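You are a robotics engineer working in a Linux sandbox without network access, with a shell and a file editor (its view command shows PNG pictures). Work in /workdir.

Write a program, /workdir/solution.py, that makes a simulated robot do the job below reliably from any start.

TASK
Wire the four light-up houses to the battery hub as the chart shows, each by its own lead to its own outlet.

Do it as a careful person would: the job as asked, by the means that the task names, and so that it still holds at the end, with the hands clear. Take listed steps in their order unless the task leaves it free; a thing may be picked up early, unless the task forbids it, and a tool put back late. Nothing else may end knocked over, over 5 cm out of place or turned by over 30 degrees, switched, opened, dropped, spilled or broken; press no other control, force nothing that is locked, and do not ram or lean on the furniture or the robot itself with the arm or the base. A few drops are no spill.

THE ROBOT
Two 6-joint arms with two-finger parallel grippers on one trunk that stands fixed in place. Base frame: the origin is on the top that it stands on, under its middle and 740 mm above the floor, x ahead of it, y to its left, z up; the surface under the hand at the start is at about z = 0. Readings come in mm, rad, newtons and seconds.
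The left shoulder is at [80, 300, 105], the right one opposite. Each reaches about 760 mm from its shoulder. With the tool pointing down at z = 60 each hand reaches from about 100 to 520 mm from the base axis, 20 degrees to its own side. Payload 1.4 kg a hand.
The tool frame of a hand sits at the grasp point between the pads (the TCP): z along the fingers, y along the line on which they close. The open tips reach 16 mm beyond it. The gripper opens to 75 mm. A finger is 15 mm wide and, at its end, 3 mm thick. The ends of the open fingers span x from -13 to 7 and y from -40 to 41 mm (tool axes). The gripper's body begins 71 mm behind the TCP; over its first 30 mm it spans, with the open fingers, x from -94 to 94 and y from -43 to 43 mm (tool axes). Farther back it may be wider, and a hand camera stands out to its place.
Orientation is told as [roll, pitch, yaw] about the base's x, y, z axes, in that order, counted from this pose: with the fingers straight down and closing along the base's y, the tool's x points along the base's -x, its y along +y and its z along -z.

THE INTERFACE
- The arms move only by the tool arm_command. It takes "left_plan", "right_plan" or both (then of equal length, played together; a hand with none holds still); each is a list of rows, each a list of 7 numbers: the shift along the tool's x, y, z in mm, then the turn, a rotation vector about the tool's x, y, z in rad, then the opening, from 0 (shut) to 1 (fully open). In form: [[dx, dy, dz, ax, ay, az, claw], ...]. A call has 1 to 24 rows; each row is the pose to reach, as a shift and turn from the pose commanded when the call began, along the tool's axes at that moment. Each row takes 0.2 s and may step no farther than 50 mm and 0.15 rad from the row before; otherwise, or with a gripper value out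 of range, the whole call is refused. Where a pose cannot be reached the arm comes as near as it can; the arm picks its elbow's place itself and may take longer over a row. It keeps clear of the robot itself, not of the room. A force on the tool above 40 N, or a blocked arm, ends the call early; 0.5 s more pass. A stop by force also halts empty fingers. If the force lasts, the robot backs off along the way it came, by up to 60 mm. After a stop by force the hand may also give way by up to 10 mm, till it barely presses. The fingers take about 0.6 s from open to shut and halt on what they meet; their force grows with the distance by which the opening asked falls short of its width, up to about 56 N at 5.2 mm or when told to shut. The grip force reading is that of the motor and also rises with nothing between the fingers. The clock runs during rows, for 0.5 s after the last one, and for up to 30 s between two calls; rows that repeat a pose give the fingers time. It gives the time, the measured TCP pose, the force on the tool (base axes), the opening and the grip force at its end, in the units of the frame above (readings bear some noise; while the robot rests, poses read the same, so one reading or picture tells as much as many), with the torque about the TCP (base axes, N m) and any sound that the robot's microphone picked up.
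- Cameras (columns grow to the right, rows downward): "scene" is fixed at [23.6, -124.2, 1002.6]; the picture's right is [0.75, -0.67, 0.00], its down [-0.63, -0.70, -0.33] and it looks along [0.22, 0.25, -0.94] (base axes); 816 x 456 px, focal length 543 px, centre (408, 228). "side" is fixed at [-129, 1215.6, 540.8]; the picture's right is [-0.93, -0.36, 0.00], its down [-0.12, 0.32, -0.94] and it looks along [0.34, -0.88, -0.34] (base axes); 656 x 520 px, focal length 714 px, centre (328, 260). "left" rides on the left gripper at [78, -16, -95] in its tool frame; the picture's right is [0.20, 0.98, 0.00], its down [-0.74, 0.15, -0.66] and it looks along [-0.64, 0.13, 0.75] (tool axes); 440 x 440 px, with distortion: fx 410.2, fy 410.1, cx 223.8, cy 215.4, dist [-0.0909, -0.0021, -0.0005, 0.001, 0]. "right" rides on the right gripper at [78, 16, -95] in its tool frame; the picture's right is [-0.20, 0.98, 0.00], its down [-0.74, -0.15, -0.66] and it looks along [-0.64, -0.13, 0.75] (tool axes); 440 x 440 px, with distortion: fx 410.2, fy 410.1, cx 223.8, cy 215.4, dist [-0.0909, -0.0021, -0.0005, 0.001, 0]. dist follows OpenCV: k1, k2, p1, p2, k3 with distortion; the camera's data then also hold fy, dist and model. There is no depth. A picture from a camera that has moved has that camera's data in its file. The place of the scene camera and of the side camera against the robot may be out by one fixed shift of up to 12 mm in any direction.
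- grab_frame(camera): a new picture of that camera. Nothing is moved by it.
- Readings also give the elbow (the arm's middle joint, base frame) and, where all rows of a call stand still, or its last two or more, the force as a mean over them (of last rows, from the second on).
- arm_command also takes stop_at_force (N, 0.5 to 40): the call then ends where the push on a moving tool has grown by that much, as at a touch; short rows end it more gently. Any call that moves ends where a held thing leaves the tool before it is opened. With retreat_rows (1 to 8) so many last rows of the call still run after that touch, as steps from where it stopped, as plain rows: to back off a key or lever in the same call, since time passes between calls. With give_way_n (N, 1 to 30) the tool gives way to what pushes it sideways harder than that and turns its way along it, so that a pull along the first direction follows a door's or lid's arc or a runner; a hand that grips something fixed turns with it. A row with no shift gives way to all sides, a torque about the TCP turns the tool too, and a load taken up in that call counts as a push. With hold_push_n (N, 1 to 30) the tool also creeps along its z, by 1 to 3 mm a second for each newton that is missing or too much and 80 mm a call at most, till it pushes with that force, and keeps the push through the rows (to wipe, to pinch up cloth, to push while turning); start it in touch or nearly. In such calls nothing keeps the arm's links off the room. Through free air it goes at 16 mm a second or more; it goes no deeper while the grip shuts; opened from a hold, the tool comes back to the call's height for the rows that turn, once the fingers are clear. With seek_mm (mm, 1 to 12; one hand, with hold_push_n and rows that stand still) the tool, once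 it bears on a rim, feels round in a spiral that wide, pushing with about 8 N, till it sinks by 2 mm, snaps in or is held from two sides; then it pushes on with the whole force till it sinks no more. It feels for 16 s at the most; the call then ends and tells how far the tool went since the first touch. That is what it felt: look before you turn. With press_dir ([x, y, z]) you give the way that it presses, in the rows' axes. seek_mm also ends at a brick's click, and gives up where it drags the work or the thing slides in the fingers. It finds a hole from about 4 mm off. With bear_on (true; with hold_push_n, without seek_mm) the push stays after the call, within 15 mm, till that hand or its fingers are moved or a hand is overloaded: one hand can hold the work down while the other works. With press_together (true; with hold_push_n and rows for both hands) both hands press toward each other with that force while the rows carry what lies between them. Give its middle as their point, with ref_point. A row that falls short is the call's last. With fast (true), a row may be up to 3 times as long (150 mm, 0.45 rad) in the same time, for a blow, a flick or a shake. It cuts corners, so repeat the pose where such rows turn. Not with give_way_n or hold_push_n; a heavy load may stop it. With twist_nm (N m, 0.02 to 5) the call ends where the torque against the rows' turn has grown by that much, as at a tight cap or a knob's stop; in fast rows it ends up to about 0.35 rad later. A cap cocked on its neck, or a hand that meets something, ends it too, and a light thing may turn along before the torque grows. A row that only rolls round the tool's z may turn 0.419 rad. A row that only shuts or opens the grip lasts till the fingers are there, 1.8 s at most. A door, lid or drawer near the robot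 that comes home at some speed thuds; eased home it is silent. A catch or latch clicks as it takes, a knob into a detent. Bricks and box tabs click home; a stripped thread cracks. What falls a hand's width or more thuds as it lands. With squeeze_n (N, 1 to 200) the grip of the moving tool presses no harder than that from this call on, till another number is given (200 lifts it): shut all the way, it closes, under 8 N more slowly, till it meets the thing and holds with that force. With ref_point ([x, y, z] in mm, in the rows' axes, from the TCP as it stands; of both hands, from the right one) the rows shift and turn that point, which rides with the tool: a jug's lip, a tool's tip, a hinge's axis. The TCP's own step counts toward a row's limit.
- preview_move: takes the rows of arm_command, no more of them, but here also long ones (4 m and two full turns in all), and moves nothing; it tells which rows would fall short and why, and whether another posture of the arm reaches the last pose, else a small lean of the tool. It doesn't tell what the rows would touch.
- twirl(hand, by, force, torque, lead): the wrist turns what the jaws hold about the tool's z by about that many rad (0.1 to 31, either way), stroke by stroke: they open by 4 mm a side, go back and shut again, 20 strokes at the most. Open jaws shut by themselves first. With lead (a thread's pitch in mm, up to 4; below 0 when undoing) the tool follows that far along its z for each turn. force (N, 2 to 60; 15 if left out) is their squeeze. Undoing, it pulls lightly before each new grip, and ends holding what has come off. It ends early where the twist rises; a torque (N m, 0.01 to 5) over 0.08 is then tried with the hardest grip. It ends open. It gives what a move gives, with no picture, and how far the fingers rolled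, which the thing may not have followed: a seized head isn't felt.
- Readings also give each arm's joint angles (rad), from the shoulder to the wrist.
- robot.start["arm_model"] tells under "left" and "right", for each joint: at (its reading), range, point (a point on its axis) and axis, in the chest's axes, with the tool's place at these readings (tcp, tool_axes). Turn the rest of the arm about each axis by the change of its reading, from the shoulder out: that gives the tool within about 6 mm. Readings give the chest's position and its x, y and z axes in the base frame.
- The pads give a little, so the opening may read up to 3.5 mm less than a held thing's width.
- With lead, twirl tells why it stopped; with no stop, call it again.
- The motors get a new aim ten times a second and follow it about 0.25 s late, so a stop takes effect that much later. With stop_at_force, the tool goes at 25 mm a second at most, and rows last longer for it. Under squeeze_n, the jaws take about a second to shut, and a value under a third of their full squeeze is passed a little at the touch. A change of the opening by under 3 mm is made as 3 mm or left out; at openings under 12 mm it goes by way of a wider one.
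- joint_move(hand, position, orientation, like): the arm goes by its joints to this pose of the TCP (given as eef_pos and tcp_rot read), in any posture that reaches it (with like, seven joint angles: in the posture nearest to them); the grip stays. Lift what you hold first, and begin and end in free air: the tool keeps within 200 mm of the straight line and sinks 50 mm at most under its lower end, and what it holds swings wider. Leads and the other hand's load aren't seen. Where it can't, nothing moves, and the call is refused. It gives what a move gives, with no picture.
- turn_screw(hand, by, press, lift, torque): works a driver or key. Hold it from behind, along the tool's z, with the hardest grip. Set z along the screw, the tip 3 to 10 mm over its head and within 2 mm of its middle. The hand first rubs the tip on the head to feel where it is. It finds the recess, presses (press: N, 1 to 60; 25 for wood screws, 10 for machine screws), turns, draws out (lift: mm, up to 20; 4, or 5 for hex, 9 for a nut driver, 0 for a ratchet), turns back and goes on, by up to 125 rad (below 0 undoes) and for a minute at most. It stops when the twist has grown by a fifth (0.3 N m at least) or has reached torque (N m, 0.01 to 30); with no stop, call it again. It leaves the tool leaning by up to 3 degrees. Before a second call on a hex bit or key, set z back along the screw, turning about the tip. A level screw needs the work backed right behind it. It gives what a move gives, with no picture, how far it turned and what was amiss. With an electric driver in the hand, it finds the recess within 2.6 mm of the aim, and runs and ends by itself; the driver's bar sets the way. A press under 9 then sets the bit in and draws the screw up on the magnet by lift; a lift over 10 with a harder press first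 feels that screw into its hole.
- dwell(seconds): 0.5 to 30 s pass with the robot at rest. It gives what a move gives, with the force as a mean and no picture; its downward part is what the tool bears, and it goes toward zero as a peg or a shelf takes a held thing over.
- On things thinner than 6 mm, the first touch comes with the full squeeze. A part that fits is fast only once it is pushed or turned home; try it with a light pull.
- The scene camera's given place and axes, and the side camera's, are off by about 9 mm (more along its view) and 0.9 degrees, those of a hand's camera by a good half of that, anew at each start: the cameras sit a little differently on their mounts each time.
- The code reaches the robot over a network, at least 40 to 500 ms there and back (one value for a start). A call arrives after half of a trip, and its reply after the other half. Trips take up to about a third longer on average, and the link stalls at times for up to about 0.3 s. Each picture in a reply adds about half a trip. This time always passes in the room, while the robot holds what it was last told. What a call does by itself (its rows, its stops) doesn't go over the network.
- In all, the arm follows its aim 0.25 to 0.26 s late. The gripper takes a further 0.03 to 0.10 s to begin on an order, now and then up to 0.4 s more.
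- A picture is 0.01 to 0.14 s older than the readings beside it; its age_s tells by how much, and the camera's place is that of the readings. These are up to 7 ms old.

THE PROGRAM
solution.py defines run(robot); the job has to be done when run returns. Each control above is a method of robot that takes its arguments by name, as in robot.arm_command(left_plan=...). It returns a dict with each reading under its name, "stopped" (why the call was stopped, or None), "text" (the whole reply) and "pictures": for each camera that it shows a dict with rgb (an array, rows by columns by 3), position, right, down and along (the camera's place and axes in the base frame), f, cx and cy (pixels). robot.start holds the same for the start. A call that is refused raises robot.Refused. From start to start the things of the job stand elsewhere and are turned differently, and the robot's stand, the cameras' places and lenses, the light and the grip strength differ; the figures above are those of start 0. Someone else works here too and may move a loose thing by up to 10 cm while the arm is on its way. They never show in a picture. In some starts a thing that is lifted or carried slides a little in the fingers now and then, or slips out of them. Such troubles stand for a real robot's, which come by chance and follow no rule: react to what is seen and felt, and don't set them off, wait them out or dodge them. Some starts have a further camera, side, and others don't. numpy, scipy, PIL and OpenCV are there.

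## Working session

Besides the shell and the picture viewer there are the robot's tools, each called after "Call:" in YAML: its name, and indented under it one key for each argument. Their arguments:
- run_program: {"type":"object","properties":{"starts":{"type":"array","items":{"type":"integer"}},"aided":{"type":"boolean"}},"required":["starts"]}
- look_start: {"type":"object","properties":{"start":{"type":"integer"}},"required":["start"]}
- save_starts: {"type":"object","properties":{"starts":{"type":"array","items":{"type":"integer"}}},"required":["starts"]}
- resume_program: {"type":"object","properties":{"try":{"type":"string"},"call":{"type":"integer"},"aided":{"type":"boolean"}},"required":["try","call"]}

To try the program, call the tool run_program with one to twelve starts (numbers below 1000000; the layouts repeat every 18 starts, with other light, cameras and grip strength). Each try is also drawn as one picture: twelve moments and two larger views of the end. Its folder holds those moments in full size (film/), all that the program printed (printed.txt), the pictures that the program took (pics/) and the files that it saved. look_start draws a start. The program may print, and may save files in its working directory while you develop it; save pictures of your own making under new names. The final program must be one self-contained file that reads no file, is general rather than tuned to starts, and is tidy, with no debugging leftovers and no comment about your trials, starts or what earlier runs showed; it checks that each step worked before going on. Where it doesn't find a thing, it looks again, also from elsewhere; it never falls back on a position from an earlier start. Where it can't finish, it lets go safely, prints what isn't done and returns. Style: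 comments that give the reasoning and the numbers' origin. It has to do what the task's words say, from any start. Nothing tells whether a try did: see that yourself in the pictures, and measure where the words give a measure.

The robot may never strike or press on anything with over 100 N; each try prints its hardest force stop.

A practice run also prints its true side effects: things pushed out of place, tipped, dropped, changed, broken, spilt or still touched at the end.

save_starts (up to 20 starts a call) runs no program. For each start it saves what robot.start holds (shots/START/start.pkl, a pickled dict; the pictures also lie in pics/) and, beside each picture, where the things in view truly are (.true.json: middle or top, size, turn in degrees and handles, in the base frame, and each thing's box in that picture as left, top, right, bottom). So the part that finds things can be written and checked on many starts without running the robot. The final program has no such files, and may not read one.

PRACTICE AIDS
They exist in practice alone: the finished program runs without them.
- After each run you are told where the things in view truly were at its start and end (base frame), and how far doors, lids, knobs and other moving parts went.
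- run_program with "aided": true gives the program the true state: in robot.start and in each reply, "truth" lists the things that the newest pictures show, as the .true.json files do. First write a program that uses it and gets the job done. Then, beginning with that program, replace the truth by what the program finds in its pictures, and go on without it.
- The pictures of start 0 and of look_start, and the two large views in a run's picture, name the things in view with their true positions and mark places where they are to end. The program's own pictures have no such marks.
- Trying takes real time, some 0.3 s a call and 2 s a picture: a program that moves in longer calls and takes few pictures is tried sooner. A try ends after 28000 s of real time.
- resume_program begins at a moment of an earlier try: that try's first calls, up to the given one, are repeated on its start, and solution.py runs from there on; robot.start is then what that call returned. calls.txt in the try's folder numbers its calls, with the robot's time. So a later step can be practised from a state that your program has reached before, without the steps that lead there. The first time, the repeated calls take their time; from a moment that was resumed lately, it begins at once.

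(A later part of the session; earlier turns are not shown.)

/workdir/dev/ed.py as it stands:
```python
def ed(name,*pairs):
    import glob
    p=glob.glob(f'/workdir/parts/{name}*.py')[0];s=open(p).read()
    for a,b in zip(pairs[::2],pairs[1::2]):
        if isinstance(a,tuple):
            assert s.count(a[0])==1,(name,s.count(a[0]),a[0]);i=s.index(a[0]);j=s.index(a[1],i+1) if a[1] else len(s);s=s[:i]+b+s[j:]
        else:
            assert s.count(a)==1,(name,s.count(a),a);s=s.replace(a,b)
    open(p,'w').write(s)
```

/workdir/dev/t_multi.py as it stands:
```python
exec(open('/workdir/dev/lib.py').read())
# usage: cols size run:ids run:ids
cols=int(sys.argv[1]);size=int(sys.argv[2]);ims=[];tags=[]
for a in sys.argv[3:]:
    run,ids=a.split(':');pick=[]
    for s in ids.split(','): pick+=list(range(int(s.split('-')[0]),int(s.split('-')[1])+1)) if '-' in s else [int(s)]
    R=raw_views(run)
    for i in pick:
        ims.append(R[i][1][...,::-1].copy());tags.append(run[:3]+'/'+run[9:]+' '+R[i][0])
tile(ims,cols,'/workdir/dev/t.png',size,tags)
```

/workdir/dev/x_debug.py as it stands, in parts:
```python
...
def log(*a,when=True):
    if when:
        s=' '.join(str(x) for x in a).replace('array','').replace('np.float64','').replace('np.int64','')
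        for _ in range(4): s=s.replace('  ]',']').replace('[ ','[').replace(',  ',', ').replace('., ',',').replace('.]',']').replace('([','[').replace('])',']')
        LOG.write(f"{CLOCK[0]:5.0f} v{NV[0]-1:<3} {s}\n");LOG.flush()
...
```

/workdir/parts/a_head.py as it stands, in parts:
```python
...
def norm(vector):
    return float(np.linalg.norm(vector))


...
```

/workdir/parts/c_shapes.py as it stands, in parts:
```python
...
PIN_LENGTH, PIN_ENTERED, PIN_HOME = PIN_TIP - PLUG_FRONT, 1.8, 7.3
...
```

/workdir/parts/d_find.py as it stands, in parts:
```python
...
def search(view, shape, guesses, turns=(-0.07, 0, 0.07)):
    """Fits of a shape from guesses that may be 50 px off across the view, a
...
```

View /workdir/dev/t.png

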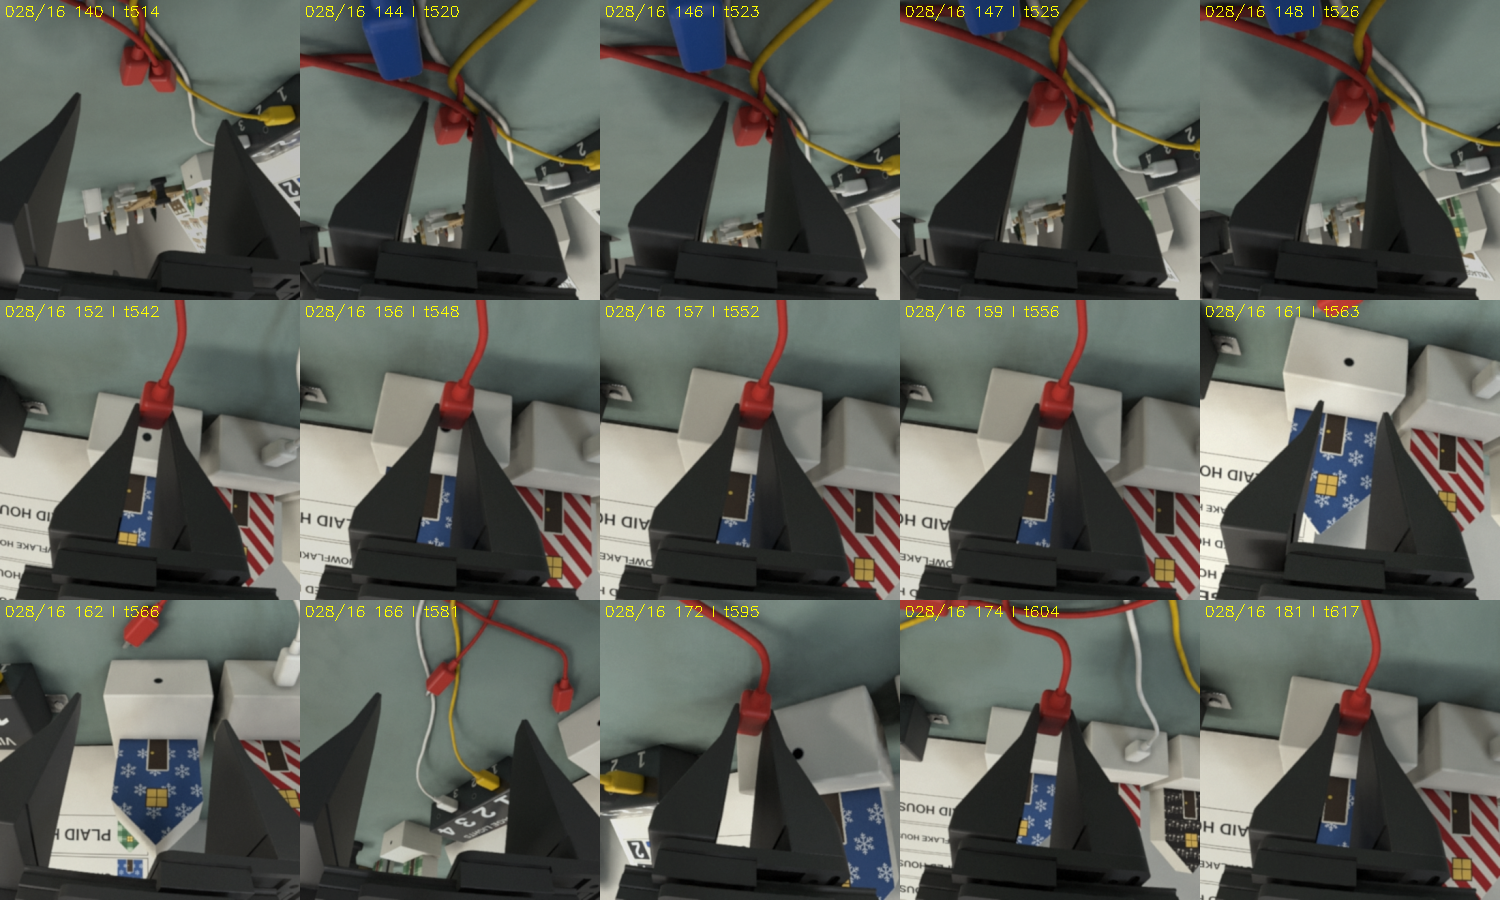

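```bash
cd /workdir && awk '$1>=604 && $1<=630' runs/028_start16/log.txt | grep -e tip -e pushed | cut -c1-150; cat > dev/t_enter.py <<'EOF'
import glob,re,numpy as np
np.set_printoptions(suppress=True,precision=1,linewidth=170)
def vec(l): return np.array([float(x) for x in re.search(r'tip \[(.*?)\]',l).group(1).replace(',',' ').split()])
R=[]
for f in sorted(glob.glob('/workdir/runs/02[5-9]_*/log.txt')+glob.glob('/workdir/runs/0[3-9]*/log.txt')):
    L=[l for l in open(f).read().splitlines() if ' tip ' in l or 'pushed' in l or 'inspect' in l or 'missed [' in l]
    for k,l in enumerate(L):
        if ('pushed 30' in l or 'missed' in l) and ' tip ' in L[k-2] and ' tip ' in L[k-1]:
            a,b=vec(L[k-2]),vec(L[k-1]);aft=[];ins=''
            for x in L[k+1:] if 'pushed' in l else []:
                if ' tip ' in x: aft.append(vec(x))
                if 'inspect' in x: ins=re.search(r'\[(\S*)',x.replace('[ ','[')).group(1)+' in '+x.split()[-1];break
            R.append((f.split('/')[-2],l[:5],a,b,aft,ins))
print(len(R))
for r in sorted(R,key=lambda r:r[3][0]):
    if r[3][0]<2.8 or np.hypot(*r[3][1:])>2 or len(r[4])>1: print(*r[:4],*r[4],r[5])
EOF
python3 dev/t_enter.py
```

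```text
  606 v175    tip [-41.8  -4.   11.7] [-0.3 -0.7 -1. ]
  608 v176    tip [-19.9  -0.9  -0.2] [-0.1  0.3 -0.3]
  609 v177    tip [-6.3 -0.9  0.2] [-0.3  0.2 -0.7]
  610 v178    tip [-4.9  0.7  1. ] [-0.1 -0.2 -0.1]
  612 v179    tip [-4.5  1.8  0.9] [0.2 -0.3  0.4]
  613 v180    tip [-5.   0.2  0.2] [-0.  -0.2  0.1]
  617 v181    tip [2.  -4.4  0.9] [-0.   0.9 -0.9]
  619 v181    pushed 30
  619 v182    tip [1.9 -4.3  1. ] [-0.   1.  -1.1]
  621 v182    pushed 36
  621 v183    tip [2.  -4.1  1.1] [-0.   1.1 -1.3]
  624 v183    pushed 42
  624 v184    tip [2.  -4.   1.2] [-0.1  1.2 -1.2]
267
025_start33   429 [-5.7 -0.6 -0.6] [-5.7 -0.7 -8.5] 
027_start16   522 [-3.3 -0.7 -0.2] [-5.6  1.4  2.1] 
027_start6   917 [-7.8  0.2 -0.6] [-4.7 -1.5 -3. ] 
027_start3   627 [-6.1 -0.4 -2.1] [-1.  -0.4 -2.8] 
026_start14   361 [-5.1 -1.1  0.7] [-0.9  3.8  1.3] 
028_start44   218 [-5.2  0.9  0. ] [-0.5 -3.7  0.1] 
027_start16   689 [-4.8  3.2  0.2] [-0.2  1.1 -0.7] 
025_start33   627 [-5.1  0.  -0.9] [ 0.  -4.  -1.1] 
027_start16   650 [-8.2 -2.4 -0.3] [ 0.3 -2.2  0.8] 
027_start16   665 [-4.8  3.5  1.5] [ 0.3 -1.8 -1. ] 
027_start16   678 [-4.1  0.6 -0. ] [ 0.3 -1.1 -0.6] 
025_start26   290 [-3.6 -0.3 -0.4] [0.4 3.6 1.3] 
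026_start27   565 [-5.1  0.5 -0.3] [0.4 2.2 4.2] 
025_start38   852 [-5.9  0.8 -0.8] [ 0.7  1.5 -3.2] 
028_start14   452 [-4.5  0.8  3.8] [0.9 5.1 2.4] 
027_start12   696 [-5.1  0.7 -0. ] [ 1.  -4.2 -0.3] 
028_start14   546 [-5.1 -0.6 -2.6] [1.1 2.6 2.4] 
027_start4   398 [-5.1  0.1  0.2] [1.2 2.5 2.3] 
028_start40   405 [-4.5  0.3 -0.9] [ 1.4 -2.5  2.9] 
028_start44   602 [-5.9 -1.3 -1. ] [1.4 3.4 0.7] 
025_start29   900 [-5.9  0.4  0.3] [1.5 2.8 2.1] 
027_start7   494 [-6.  -0.9 -2.2] [1.5 1.2 3.4] 
027_start3   617 [-5.2 -0.4 -0.4] [ 1.8 -0.1  0.9] 
028_start16   554 [-4.6  0.5 -0.3] [ 1.8 -3.6  0.2] [ 1.7 -3.5  0.3] [ 1.8 -3.4  0.4] [ 1.8 -3.2  0.6] 0.8 in 0.0
027_start3   644 [-5.4  0.   0.5] [ 1.9 -0.1  0.9] [ 8.4 -0.1  0.8] 0.2 in 1.0
028_start16   619 [-5.   0.2  0.2] [ 2.  -4.4  0.9] [ 1.9 -4.3  1. ] [ 2.  -4.1  1.1] [ 2.  -4.   1.2] 0.4 in 0.0
025_start33   450 [-6.3  0.1  1.7] [2.1 0.2 1.6] [7.  0.3 1.6] [7.  0.3 1.7] [7.  0.3 1.7] 0.2 in 0.88
027_start16   704 [-5.3 -0.  -1. ] [ 2.2 -0.1 -0.6] [ 2.2 -0.1 -0.6] [ 2.2 -0.1 -0.6] [ 2.2 -0.1 -0.6] -8.3 in 0.57
025_start38   535 [-4.5 -0.7 -0. ] [2.4 0.2 0.6] [8.3 0.3 0.6] -0.3 in 1.0
026_start14   375 [-5.9 -2.  -0.5] [ 2.5 -0.2  0.7] [ 8.3 -0.1  0.7] 0.2 in 1.0
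027_start6   409 [-7.1  0.5 -0.3] [ 2.5 -0.   0.3] [ 9.1 -0.   0.3] 0.2 in 1.0
028_start14   319 [-5.6 -0.7 -1.5] [ 2.5 -0.1  0.6] [ 9.  -0.1  0.6] 0.9 in 1.0
028_start16   244 [-5.7 -0.8  0. ] [ 2.5  0.  -0.4] [ 7.6 -0.  -0.1] -1.8 in 1.0
028_start40   337 [-5.5 -0.4  0.8] [ 2.5 -0.2  0.3] [ 9.1 -0.2  0.3] 0.2 in 1.0
027_start14  1267 [-6.7 -0.9 -2.8] [2.7 0.1 0.6] [9.3 0.1 0.5] 0.9 in 1.0
027_start16  1089 [-4.8  0.4  0.1] [2.7 0.3 0.2] [9.8 0.2 0.1] 0.1 in 1.0
027_start6   338 [-5.1  0.2 -0.2] [ 2.7  0.2 -0.2] [9.1 0.2 0.2] -0.4 in 1.0
028_start39   746 [-6.   0.1  0.1] [2.7 0.2 0.2] [9.6 0.2 0.1] 0.1 in 1.0
028_start43   476 [-5.3 -0.4  0.3] [ 2.7 -0.1  0. ] [ 8.3 -0.2  0.2] -1.3 in 1.0
026_start5   654 [-5.2 -0.3 -0.2] [ 3.  -0.1  0.3] [ 3.  -0.1  0.3] [ 3.  -0.1  0.3] [ 3.  -0.1  0.3] -4.5 in 1.0
026_start1   685 [-6.7 -1.  -2.2] [3.1 0.1 0.5] [3.1 0.1 0.5] [3.1 0.1 0.5] [3.1 0.1 0.6] -3.7 in 1.0
026_start27   688 [-5.6 -0.4 -0.3] [ 3.6 -0.2 -0.1] [ 3.6 -0.2 -0.1] [ 3.6 -0.2 -0.1] [ 3.6 -0.2 -0.1] -6.7 in 0.75
027_start10  1017 [-5.   0.1  0.5] [ 3.6 -0.1  0.1] [ 5.9 -0.1  0.1] [ 6.1 -0.1  0.1] [ 6.1 -0.2  0.1] -4. in 1.0
026_start16   717 [-6.5 -0.7  0.2] [3.9 0.  0. ] [4. 0. 0.] [3.9 0.  0. ] [4. 0. 0.] -4.5 in 1.0
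026_start17   367 [-4.6  0.1 -0.6] [ 4.1 -0.2 -0.3] [ 4.1 -0.2 -0.3] [ 4.1 -0.2 -0.3] [ 4.1 -0.2 -0.3] -5.8 in 1.0
026_start5   324 [-5.9  0.8  0.3] [ 4.1 -0.1 -0.1] [ 4.1 -0.1 -0.1] [ 4.1 -0.1 -0.1] [ 4.1 -0.1 -0.1] -5.4 in 1.0
026_start27   346 [-5.5 -0.3 -0.5] [4.2 0.  0.2] [4.2 0.  0.2] [4.2 0.  0.2] [4.2 0.  0.2] -4.4 in 1.0
026_start1   350 [-4.9  0.5 -0.5] [ 4.4  0.1 -0.1] [ 4.4  0.1 -0.2] [ 4.4  0.1 -0.1] [ 4.5  0.1 -0.1] -5.5 in 1.0
026_start14   415 [-4.9 -0.2  0.1] [ 4.5 -0.1 -0. ] [ 4.5 -0.1 -0. ] [ 4.5 -0.1 -0. ] [ 4.5 -0.1 -0. ] -4.5 in 1.0
026_start16   293 [-5.8  0.2  0.7] [ 4.5 -0.2 -0.1] [ 4.5 -0.2 -0.1] [ 4.5 -0.2 -0.1] [ 4.5 -0.2 -0.1] -5.1 in 1.0
027_start6   940 [-5.8  0.1  0.9] [ 4.9 -1.2  1.7] [ 6.9 -1.6 -1. ] [ 7.5 -1.8 -0.1] -3.8 in 1.0
026_start14   626 [-3.9 -0.9  0.1] [5.  0.  0.1] [5.  0.  0.1] [5.  0.  0.1] [5.  0.  0.1] -3.4 in 1.0
026_start17   675 [-6.  -0.1 -0.2] [ 5.2  0.1 -0.2] [ 5.2  0.1 -0.2] [ 5.2  0.1 -0.2] [ 5.3  0.  -0.2] -2.6 in 1.0
```

```bash
cd /workdir && python3 - <<'EOF'
import sys;sys.path.insert(0,'/workdir/dev')
from ed import ed
ed('h',"if tip[0] > PIN_ENTERED and norm(tip[1:]) < 4.5:","if tip[0] > PIN_ENTERED and norm(tip[1:]) < 2.5:")
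EOF
grep -n "PIN_ENTERED" parts/*.py | head -3; awk '$1>=455 && $1<=560' runs/028_start40/log.txt | grep -v -e sight -e "  fit" -e down | cut -c1-170; grep -B14 "could not be made" runs/028_start42/log.txt | cut -c1-170; grep -B14 -A5 "no place to lay" runs/028_start39/log.txt | cut -c1-170;  python3 dev/t_multi.py 5 300 028_start40:104,105,107,108,109,110,111,112,113,124
```

```text
parts/c_shapes.py:25:PIN_LENGTH, PIN_ENTERED, PIN_HOME = PIN_TIP - PLUG_FRONT, 1.8, 7.3
parts/h_job.py:454:            if tip[0] > PIN_ENTERED and norm(tip[1:]) < 2.5:
  455 v104     hold [-0.1  0.  -0.9] [0.6 -2.3  0.5] w 14.1 known 0.6 best 0.63 89
  455 v104 NOTE hanging {'red'} 6
  462 v105     hold [1.3 -0.1 -1.1] [1.2 -0.4  0.8] w 14.1 known 0.75 best 0.99 86
  462 v105   lay at [240.  -20.    7.5] -17
  470 v105   travel right 1 legs to [208. -10.  62] miss [-3.1 -0.2  0.2]
  470 v106    note red [[193,-79,14], 154, 0.82, 91)]
  472 v106   laid high by [-1.6  1.   0.9]
  477 v107    note red [[319,-55, 8], 91, 0.76, 67), [193,-78,16], 151, 0.76, 90)]
  487 v107   travel right 2 legs to [219. -87. 134] miss [-3.1 -0.2  0.9]
  487 v108  hunt yellow [220.  -60.    7.5] True
  487 v108    note red [[194,-77, 8], 157, 0.95, 81), [315,-48, 5], 97, 0.86, 68)]
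  487 v108    note yellow [[238,-3, 1], -22, 0.81, 68)]
  487 v108    note blue [[200,202,10], -11, 0.94, 43), [175,165,10], -45, 0.89, 32)]
  487 v108 CHOOSE yellow [238.  -3.   1] -22 left tilt 0.5 turned False lean 0 open 34 its house 2.4
  495 v108   travel right 1 legs to [250. -470.  200] miss [-0.4 -1.5 -0.2]
  501 v108   travel left 2 legs to [217.   5.  57] miss [-0.   1.7 -1.1]
  501 v109    note red [[326,-58, 7], 79, 0.84, 72)]
  501 v109 SETBACK the yellow plug is no longer where it was
  506 v109   travel left 1 legs to [232.  25. 136] miss [-0.8 -1.1  1.4]
  506 v110  hunt yellow [240.    0.    7.5] True
  506 v110    note red [[195,-79,15], 144, 0.8, 65), [316,-56, 4], 92, 0.8, 49)]
  506 v110    note yellow [[238,-20, 1], -20, 0.93, 72)]
  506 v110 CHOOSE yellow [238. -20.   1] -20 left tilt 0.5 turned False lean 0 open 34 its house 2.2
  511 v110   travel left 1 legs to [218. -11.  56] miss [-0.1  0.6 -1. ]
  511 v111    note red [[322,-57,10], 74, 0.84, 78), [195,-82,13], 149, 0.7, 91)]
  511 v111 SETBACK the yellow plug is no longer where it was
  516 v111   travel left 1 legs to [224.   2. 136] miss [0.5 -0.5 -0.2]
  516 v112  hunt yellow [240.  -20.    7.5] True
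  516 v112    note red [[317,-57, 4], 91, 0.81, 56), [195,-78,16], 147, 0.78, 73)]
  516 v112    note yellow [[238,-14, 8], -20, 0.9, 77)]
  516 v112 CHOOSE yellow [238. -14.   8] -20 left tilt 0.5 turned False lean -0.15 open 26 its house 3.8
  520 v112   travel left 1 legs to [218.  -5.  66] miss [0.1  0.9 -1.4]
  520 v113    note red [[321,-58, 9], 88, 0.83, 71), [195,-85,10], 143, 0.7, 70)]
  520 v113 SETBACK the yellow plug is no longer where it was
  523 v113   travel left 1 legs to [213. -19. 136] miss [-0.7 -1.7  1. ]
  523 v114  hunt yellow [240.  -20.    7.5] True
  523 v114    note red [[319,-54, 5], 93, 0.89, 62), [196,-81,12], 152, 0.71, 60)]
  523 v114    note yellow [[232,-12,20], -22, 0.82, 70)]
  527 v114   travel left 1 legs to [148.  49. 163] miss [-1.4 -1.2  0.4]
  527 v115    note red [[192,-80,15], 148, 0.78, 48)]
  527 v115    note yellow [[238,-17, 7], -21, 0.85, 46)]
  527 v115  follow yellow 33 [280. -133.    3] True
  530 v115   travel left 1 legs to [248. -107.  154] miss [1.7 -1.2 -2.2]
  530 v116    note red [[320,-52, 4], 92, 0.88, 87)]
  530 v116  follow yellow 25 [313. -20.   3] False
  530 v116 CHOOSE cord yellow end [212. -10.   3] at [187. -26.   3] to [220.  -140.     7.5] left tilt 0.3 turned False lean 0 open 17
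  536 v116   travel left 2 legs to [188. -13.  58] miss [-0.6  0.5  1.2]
  538 v118      cord [180.3 -24.8   3. ] -115 0.99
  540 v119      cord [180.9 -25.    3. ] -113 0.99
  542 v120      cord [178.7 -24.1   3. ] -113 0.93
  544 v121      cord [181.8 -25.4   3. ] -90 0.87
  547 v122      cord [180.9 -25.    3. ] -87 0.9
  549 v123      cord [180.9 -25.    3. ] -92 0.88
  554 v123 CHOOSE yellow [238. -17.   7] -21 left tilt 0.5 turned False lean -0.3 open 26 its house 4.5
  558 v123   travel left 1 legs to [219.  -4.  66] miss [-0.4 -1.4 -4.2]
  558 v124    note red [[198,-82,13], 152, 0.92, 67), [329,-58, 7], 84, 0.83, 71)]
  558 v124    note yellow [[239, 1,11], -10, 0.98, 68)]
  833 v199    down 0 0 miss [-2.   2.1 -0.8] [-3.1  0.   0.5]
  835 v200      fit [182.  138.7  11.6] -109 0.9 80
  835 v200    down 0.0 0 miss [-1.6 -1.1 -1.6] [-1.3 -1.3 -0.9]
  836 v201      fit [181.7 137.   11. ] -110 0.87 81
  836 v201    down 0.0 0 miss [-1.7  0.6 -1.6] [-0.1 -2.8 -0.8]
  838 v202      fit [181.5 136.4  10.4] -111 0.83 80
  838 v202    down 0.0 0 miss [-1.5 -0.9 -1.4] [-0.2 -2.2 -0.8]
  841 v203     hold [-6.   0.   0.8] [0.2  9.8 -0.3] w 14.3 known 0.15 best 0.96 103
  843 v204     hold [-5.7  0.1  0.6] [0.4  9.8 -0.5] w 14.2 known 0.96 best 0.97 103
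  856 v204   travel left 3 legs to [319.  18.  69] miss [-1.   0.3 -1.4]
  856 v205     hold [-6.   0.1  0.8] [0.1  9.7 -0.3] w 14.2 known 0.98 best 0.97 103
  858 v206     sight [437.9   0.1  -0.4] [0.  0.2 0.8] 0.84 201
  858 v206    tip [-43.5  -2.7  12. ] [-0.   0.1 -0.8]
  860 v207     sight [436.7   0.3  -0. ] [-0.1  6.9  0.2] 0.6 236
  860 v207 SETBACK a socket could not be made out
  179 v30    laid high by [-1.5 -5.3  2.3]
  183 v31     note red [[184,76,11], 103, 0.96, 80)]
  183 v31     note yellow [[231,36,11], 59, 0.72, 64)]
  183 v31     note blue [[287,223, 9], -97, 0.96, 35)]
  183 v31  CHOOSE yellow [261.  -1.   9] 59 right tilt 0.5 turned False lean 0 open 34 None 4.0
  190 v31    travel right 3 legs to [249. -20.  64] miss [-2.  -0.1 -0.3]
  190 v32     note yellow [[259,-1, 9], 59, 0.97, 81), [230,35,10], 59, 0.93, 72)]
  190 v32     note white [[309,68, 8], -82, 0.89, 61), [351,91, 7], -85, 0.87, 53)]
  192 v33       fit [257.8  -0.4   9.1] 59 0.98 84
  192 v33     down 19 0 miss [1.2 0.4 2.6] [-0.7 -0.8  0.2]
  193 v34       fit [258.5  -1.2   9.2] 59 0.94 87
  193 v34     down 0 0 miss [-1.2  1.2  0.4] [-0.5 -0.3  0. ]
  195 v35      hold [-1.2  0.   0.3] [0.4  0.2 -0. ] w 14.0 known 0.95 best 0.98 101
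  197 v36      hold [-0.8  0.   0.2] [0.7 0.6 0.2] w 14.0 known 0.9 best 0.9 100
  197 v36  SETBACK there is no place to lay the yellow plug
  197 v37      hold [-0.8  0.   0.2] [0.9 0.5 0.3] w 14.0 known 0.9 best 0.9 100
  207 v37    travel right 1 legs to [233. -33. 144] miss [0.1 -0.   0.8]
  207 v38   hunt yellow [260.    0.    7.5] True
  207 v38     note red [[182,73, 7], 100, 0.98, 66), [170,33, 8], 113, 0.73, 48)]
  207 v38     note yellow [[230,36, 8], 59, 0.97, 66), [262,-0, 8], 58, 0.97, 69)]
```

View /workdir/dev/t.png

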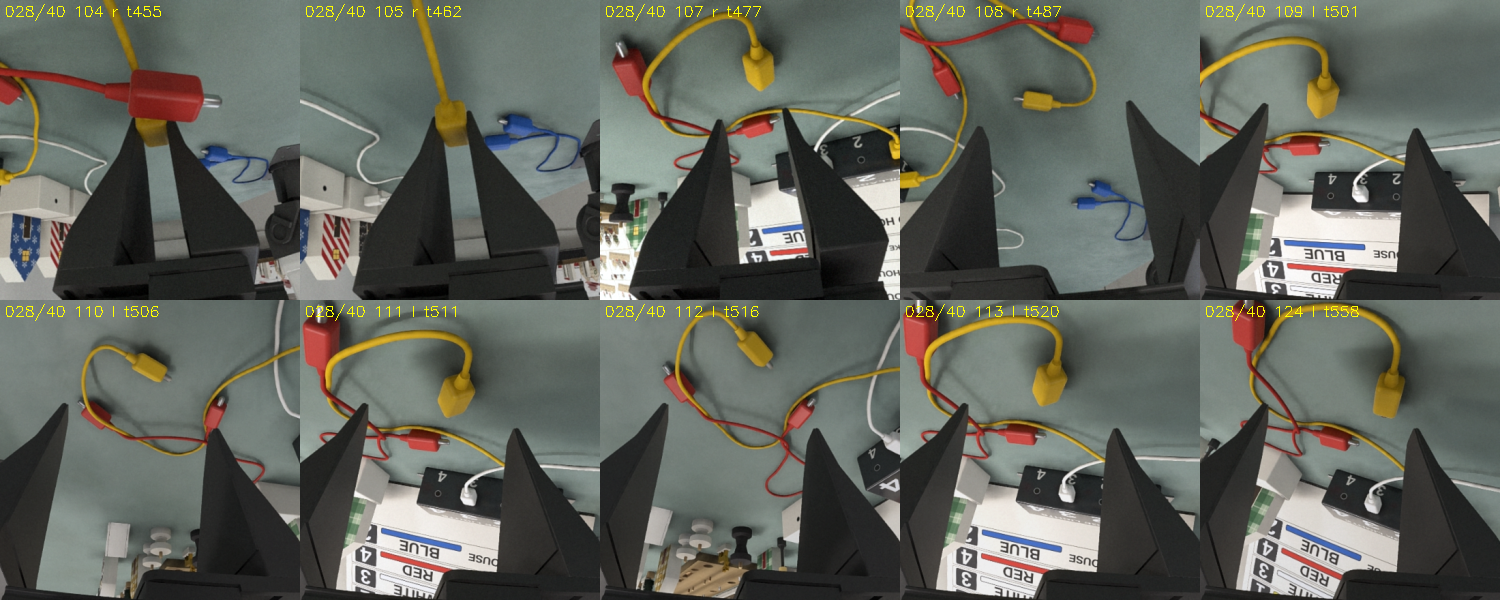

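```bash
cd /workdir && cat parts/d_find.py; sed -n 1,78p parts/c_shapes.py
```

```text
# ---------------------------------------------------------------- finding things

COLOURS = ("red", "yellow", "blue", "white")


def find_camera(picture, mount, width):
    """Where a hand's camera truly sits on the tool, from the fingers' outline.
    It may be 20 mm off along its view and 15 mm (44 px) across."""
    view, stated, shape = View(picture), mount.inv(), finger_shape(width)
    view.pose = Pose()
    tries = []
    for depth in range(-24, 25, 4):
        pose = stated.moved(stated.p / norm(stated.p) * depth)
        score, shift = slide(view, shape, pose, 48)
        tries.append((score, pose.moved(np.r_[shift, 0] / view.scale(pose.p))))
    tries.sort(key=lambda t: -t[0])
    doubt = spread_of([4, 4, 8, 0.007, 0.007, 0.007])
    best = max((fit_shape(view, shape, stated, doubt, (8, 6, 4, 3, 2, 2), pose) for _, pose in tries[:3]),
               key=lambda fit: fit.support)
    return best.pose.inv() if best.support > 0.65 else None


def search(view, shape, guesses, turns=(-0.07, 0, 0.07)):
    """Fits of a shape from guesses that may be 50 px off across the view, a
    tenth along it, and turned; one for each place, the best first."""
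    tries = []
    for guess, nearer, turn in itertools.product(guesses, (-0.07, 0, 0.07), turns):
        pose = Pose(guess.p + nearer * (view.pose.p - guess.p), rot(Z * turn) @ guess.R)
        score, shift = slide(view, shape, pose, 50)
        tries.append((score, pose.moved(view.pose.R[:, :2] @ shift / view.scale(pose.p))))
    fits, begun = [], []
    for score, pose in sorted(tries, key=lambda t: -t[0]):
        spot = view.project(pose.p)
        if score > 0.15 and len(begun) < 9 and sum(norm(spot - other) < 25 for other in begun) < 3:
            begun.append(spot)
            fits.append(fit_shape(view, shape, pose, spread_of([20, 20, 20, 0.06, 0.06, 0.1]), (10, 8, 6, 4, 3, 2, 2)))
    fits.sort(key=lambda fit: -fit.support * min(fit.count, 150))
    return [fit for k, fit in enumerate(fits) if all(norm(fit.pose.p - f.pose.p) > 50 for f in fits[:k])]


def plug_score(view, colour, pose, shifts):
    """For each shift in pixels, how well the colour fills a plug at this pose:
    1 if it lies all inside the outline and along the cord, and nowhere round."""
    like, step = view.likeness(colour), 1.5 * view.scale(pose.p)
    groups = plug_shape(colour)(view, pose)
    points, normal = (np.concatenate([g[k] for g in groups[:PIN]]) for k in (0, 1))
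    uv = view.project(pose.at(points))
    ends = view.project(pose.at(np.outer([-20, -24, -28, -32, 20, 24, 28, 32], X)))
    inside = np.vstack([uv - step * normal, np.repeat(ends[:4], 2, axis=0)]) + shifts[:, None]
    outside = np.vstack([uv + step * normal, np.repeat(ends[4:], 2, axis=0)]) + shifts[:, None]
    seen = sample(view.free, inside) * sample(view.free, outside)
    # What is hidden counts as a poor match.
    return (seen * (sample(like, inside) - sample(like, outside)) + 0.25 * (1 - seen)).mean(axis=1)


def cord_end(view, colour, pose):
    """From -1 to 1: how much more of the colour shows behind a plug at this pose,
    where its boot and cord belong, than ahead of it."""
    along = np.r_[-31:-16:2.0, 17:32:2.0]
    uv = view.project(pose.at(np.outer(along, X)))
    body = cv2.convexHull(view.project(pose.at(PLUG_BODY)).astype(np.float32))
    seen = np.array([cv2.pointPolygonTest(body, tuple(p), True) < -2 for p in uv.tolist()])
    if colour != "white":       # the nearer of pin and boot shows against the body too
        seen |= (abs(along) < PIN_TIP) & (along * pose.inv().at(view.pose.p)[0] > 0)
    like = sample(view.likeness(colour), uv)
    return float(np.mean(seen * sample(view.free, uv) * np.sign(along) * (1 - 2 * like)))


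def find_plugs(view, colour):
    """The plugs of this colour that lie on the table, as fits."""
    mask = (view.likeness(colour) * view.free > 0.5).astype(np.uint8)
    thick = cv2.GaussianBlur(cv2.distanceTransform(cv2.morphologyEx(mask, cv2.MORPH_CLOSE, np.ones((3, 3))),
                                                   cv2.DIST_L2, 5), (0, 0), 1.5)
    rows, cols = np.nonzero((thick >= cv2.dilate(thick, np.ones((7, 7)))) & (thick > 3))
    grid = np.array(list(itertools.product(range(-6, 7, 2), repeat=2)), float)
    fits, tried = [], []
    for k in np.argsort(-thick[rows, cols]):
        uv = np.array([cols[k], rows[k]], float)
        place = view.on_level(uv, PLUG_HALF)
        scale = view.scale(place)
        # A cord is 1.8 mm thick from its middle, a plug 7.5 to 11.
        if (scale < 0.9 or not 3.5 < thick[rows[k], cols[k]] / scale < 14 or place[0] > 560
                or any(norm(place - other) < 12 for other in tried)):
            continue
        tried.append(place)
        tries = []
        for heading in np.arange(24) * np.pi / 12:
            scores = plug_score(view, colour, level(place, heading), grid * scale)
            tries.append((scores.max(), level(view.on_level(uv + grid[scores.argmax()] * scale, PLUG_HALF), heading)))
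        tries.sort(key=lambda t: -t[0])
        if tries[0][0] < 0.35:
            continue
        best = max((fit_plug(view, colour, pose) for _, pose in tries[:4]), key=lambda fit: fit.rating)
        # The body is alike at both ends, so weigh the plug against its reverse.
        pair = [best, fit_plug(view, colour, best.pose @ level((0, 0, 0), np.pi))]
        merits = [fit.rating + 0.3 * cord_end(view, colour, fit.pose) for fit in pair]
        best = pair[np.argmax(merits)]
        best.reverse, best.sureness = pair[np.argmin(merits)].pose, min(np.ptp(merits), 0.25)
        if best.rating > 0.5 and all(norm(best.pose.p - f.pose.p) > 12 for f in fits):
            fits.append(best)
    return fits


def fit_plug(view, colour, guess):
    """A plug that lies on the table, or on a cord, about at this pose."""
    scale = view.scale(guess.p)
    reach = max(3, round(2.5 * scale))
    flat, doubt = level([*guess.p[:2], PLUG_HALF], guess.heading), spread_of([12, 12, 4, 0.05, 0.05, 0.2])
    fit = fit_shape(view, plug_shape(colour), flat, doubt, (reach, reach, 3, 2, 2), guess)
    if scale > 2:       # from close by, glossy faces show their true edges beyond the colour
        fit = fit_shape(view, plug_shape(colour, bounding), flat, doubt, (3, 2, 2), fit.pose)
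    fit.rating = (fit.support + plug_score(view, colour, fit.pose, np.zeros((1, 2)))[0]) / 2
    return fit


def crossings(view, colour, pose):
    """The places along a plug at which other leads' cords lie across its body."""
    def shown(y):
        uv = view.project(pose.at(along[:, None] * X + [0, y, PLUG_HALF + 1.5]))
        like = sum(sample(view.likeness(c), uv) for c in COLOURS if c != colour) * sample(view.free, uv)
        return along[(like > 0.6) & (abs(along) < PLUG_FRONT + abs(y))]

    along = np.arange(-24, 25, 1.0)
    over = shown(0)
    if len(over) < 2:       # a cord is 3.6 mm thick
        return along[:0]
    # Beside the plug, cords that lie farther off on the table show too.
    return np.r_[over, [x for y in (-10, 10) for x in shown(y) if abs(over - x).min() < 10]]


def own_lead_near(view, colour, pose):
    """Does more of its own lead lie across a plug's front half, or close by? The pin would scoop that up."""
    beside = view.hiding([pose.at(part) for part in (PLUG_BODY, PLUG_BOOT, PLUG_PIN)], round(1.6 * view.scale(pose.p))).free
    grid = np.array(list(itertools.product(range(-4, 33), range(-12, 13), [0])))
    return (sample(view.strands(colour) * beside, view.project(pose.at(grid))) > 0.7).sum() > 10      # mm2


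def hanging_cords(view, colour, plug):
    """The other leads whose cords hang on the held plug. Such a cord hides the plug or
    the fingers' ends, while the cords on the table are hidden by them."""
    stub = np.vstack([circle(-X * 22, 2.2), circle(-X * 33, 2.2)])
    fingers = [view.tool.at(part) for part in finger_parts(14)]
    parts = [plug.at(part) for part in (PLUG_BODY, PLUG_BOOT, stub)] + fingers[:2]
    covered = cv2.erode(view.whole.free - view.whole.hiding(parts, 0).free, np.ones((5, 5)))
    beside = view.whole.hiding([np.vstack(parts + fingers)], 4).free

    def hangs(other):
        mask = cv2.morphologyEx(np.uint8(view.strands(other) > 0.7), cv2.MORPH_OPEN, np.ones((6, 6)))
        if other == "white":        # gloss looks white too, but does not run on beside the hand
            count, pieces = cv2.connectedComponents(mask)
            mask = np.isin(pieces, [k for k in range(1, count) if beside[pieces == k].sum() > 100])
        return (mask * covered).sum() > 50      # a cord is 12 px thick there; less may show past the outline

    return {other for other in COLOURS if other != colour and hangs(other)}


CORD_Z, CORD_STEP = 3.0, 6.0


def on_cord(view, colour, pose, reach, swing):
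    """The pose on a cord, x along it, that lies within reach mm beside this one and
    is turned by swing at most; and how plainly the cord shows there, from 0 to 1."""
    aside, turn = (v.ravel() for v in np.meshgrid(np.arange(-reach, reach + 0.1, 0.8), np.arange(-swing, swing + 0.01, 0.1)))
    # Rows of probes along a cord that is 3.6 mm thick: three on it, two beside it.
    probes = np.arange(-7.5, 8, 1.5)[:, None] + 1j * np.array([0, -1.2, 1.2, -4.5, 4.5])
    probes = 1j * aside[:, None, None] + np.exp(1j * turn)[:, None, None] * probes
    uv = view.project(pose.at(np.stack([probes.real, probes.imag, 0 * probes.real], axis=-1)))
    scores = sample(view.strands(colour) * view.free, uv).mean(axis=1) @ [0.4, 0.3, 0.3, -0.4, -0.4]
    best = (scores - 0.02 * abs(aside) - 0.3 * abs(turn) * (swing < 3)).argmax()
    return pose @ level(Y * aside[best], turn[best]), float(scores[best])


def trace_cord(view, colour, start, swing=0.6):
    """Poses along a cord from this one on, and whether it goes on out of sight.
    Where it hangs in the air, they lie where it shows against the table."""
    here, ahead = view.on_level(view.project(start.at([0 * X, X])), CORD_Z)
    pose, score = on_cord(view, colour, level(here, np.arctan2(*(ahead - here)[1::-1])), 12, swing)
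    path, gap = [], 0
    # Other cords may hide it for some steps.
    while gap < 5 and len(path) < CORD_LENGTH / CORD_STEP:
        gap = 0 if score > 0.3 else gap + 1
        path.append(pose)
        pose = pose @ Pose(X * CORD_STEP)
        if view.scale(pose.p) < 1 or not view.sees(pose.at(box((0, -3, 0), (7, 3, 0)))).all():
            return path[:len(path) - gap], True
        found, score = on_cord(view, colour, pose, 2.4 + 0.8 * gap, 0.6)
        pose = found if score > 0.3 else pose
    return path[:len(path) - gap], False

# ---------------------------------------------------------------- the things' shapes
# All sizes were measured in hand-camera pictures, scaled by the plug's 15 mm.

def box(low, high):
    return np.array(list(itertools.product(*zip(low, high))), float)


def circle(centre, radius, count=16):
    """Round the x axis, anticlockwise as seen from -x."""
    angle = np.arange(count) * 2 * np.pi / count
    return np.c_[np.zeros(count), -np.cos(angle), np.sin(angle)] * radius + centre


def rounded_box(half, radius):
    ways = np.array([w for w in itertools.product(range(4), repeat=3) if max(w) == 3], float)
    ways /= np.linalg.norm(ways, axis=1, keepdims=True)
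    return np.vstack([signs * (np.array(half) - radius + radius * ways) for signs in box([-1] * 3, [1] * 3)])


# A plug's frame lies in the middle of its body, x along the pin.
PLUG_HALF, PLUG_FRONT, PIN_TIP = 7.5, 14.0, 23.0
CORD_LENGTH = 470.0
# How far the pin is in. Its detent is met at 3 mm and gives way at 5.6 at the latest.
PIN_LENGTH, PIN_ENTERED, PIN_HOME = PIN_TIP - PLUG_FRONT, 1.8, 7.3
PLUG_BODY = rounded_box((PLUG_FRONT, PLUG_HALF, PLUG_HALF), 3.1)
PLUG_PIN = np.vstack([circle(X * PLUG_FRONT, 2.6), circle(X * (PIN_TIP - 1.3), 2.6), circle(X * (PIN_TIP - 0.3), 2)])
PLUG_BOOT = np.vstack([circle(-X * PLUG_FRONT, 4.0), circle(-X * 23, 2.7)])
BODY, BOOT, PIN = range(3)


def plug_shape(colour, edge=leaving):
    def shape(view, pose):
        boot, normal = silhouette(view, pose, PLUG_BOOT, 2, [PLUG_BODY])
        flank = boot[:, 0] > -22.5      # the cord goes on from the boot's end
        return [(*silhouette(view, pose, PLUG_BODY, 2.5, [PLUG_BOOT, PLUG_PIN]), edge(colour)),
                (boot[flank], normal[flank], edge(colour)),
                (*silhouette(view, pose, PLUG_PIN, 1.5, [PLUG_BODY]), contrast)]
    return shape


def seated_shape(colour):
    """A plug in its socket; a plinth or the hub lies behind most of its outline."""
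    def shape(view, pose):
        boot, normal = silhouette(view, pose, PLUG_BOOT, 2, [PLUG_BODY])
        flank = boot[:, 0] > -22.5
        return [(*silhouette(view, pose, PLUG_BODY, 2, [PLUG_BOOT]), bounding(colour)),
                (boot[flank], normal[flank], bounding(colour))]
    return shape


def held_shape(colour, tool):
    """The outline of a plug's body between the fingers, but for what the finger
    on the camera's side hides."""
    def shape(view, pose):
        finger = min((tool.at(tip) for tip in finger_parts(14)[:2]), key=lambda tip: norm(tip[0] - view.pose.p))
        return [(*silhouette(view, pose, PLUG_BODY, 1.5, [PLUG_BOOT, pose.inv().at(finger)]), bounding(colour))]
    return shape


def finger_parts(width):
    """Both fingers in the tool's frame, each as a tip and a root: flat on the
    camera's side, wedge-shaped ahead and outside."""
    knee = [(7, 1, -11), (7, 7.6, -11), (-28.4, 0.8, -11), (-28.4, 3, -11)]
    tip = [(7, -0.1, 16), (7, 2.9, 16), (-2.8, -0.1, 16), (-10.7, 0.1, 10.8)]
    root = [(7, 22.8, -47.4), (1.8, 27.8, -54.7), (1.8, 2.7, -54.7), (-60, 1.7, -50), (-60, 8, -50)]
    return [(np.array(part + knee) + Y * width / 2) * [1, side, 1] for part in (tip, root) for side in (-1, 1)]


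FINGER_RAILS = box((-50, -100, -80), (8, 100, -66))


def strung(corners, gap=9):
    """Points along a line through these corners."""
    corners = np.array(corners, float)
    return np.vstack([np.linspace(a, b, int(norm(b - a) / gap) + 2) for a, b in zip(corners, corners[1:])])
```

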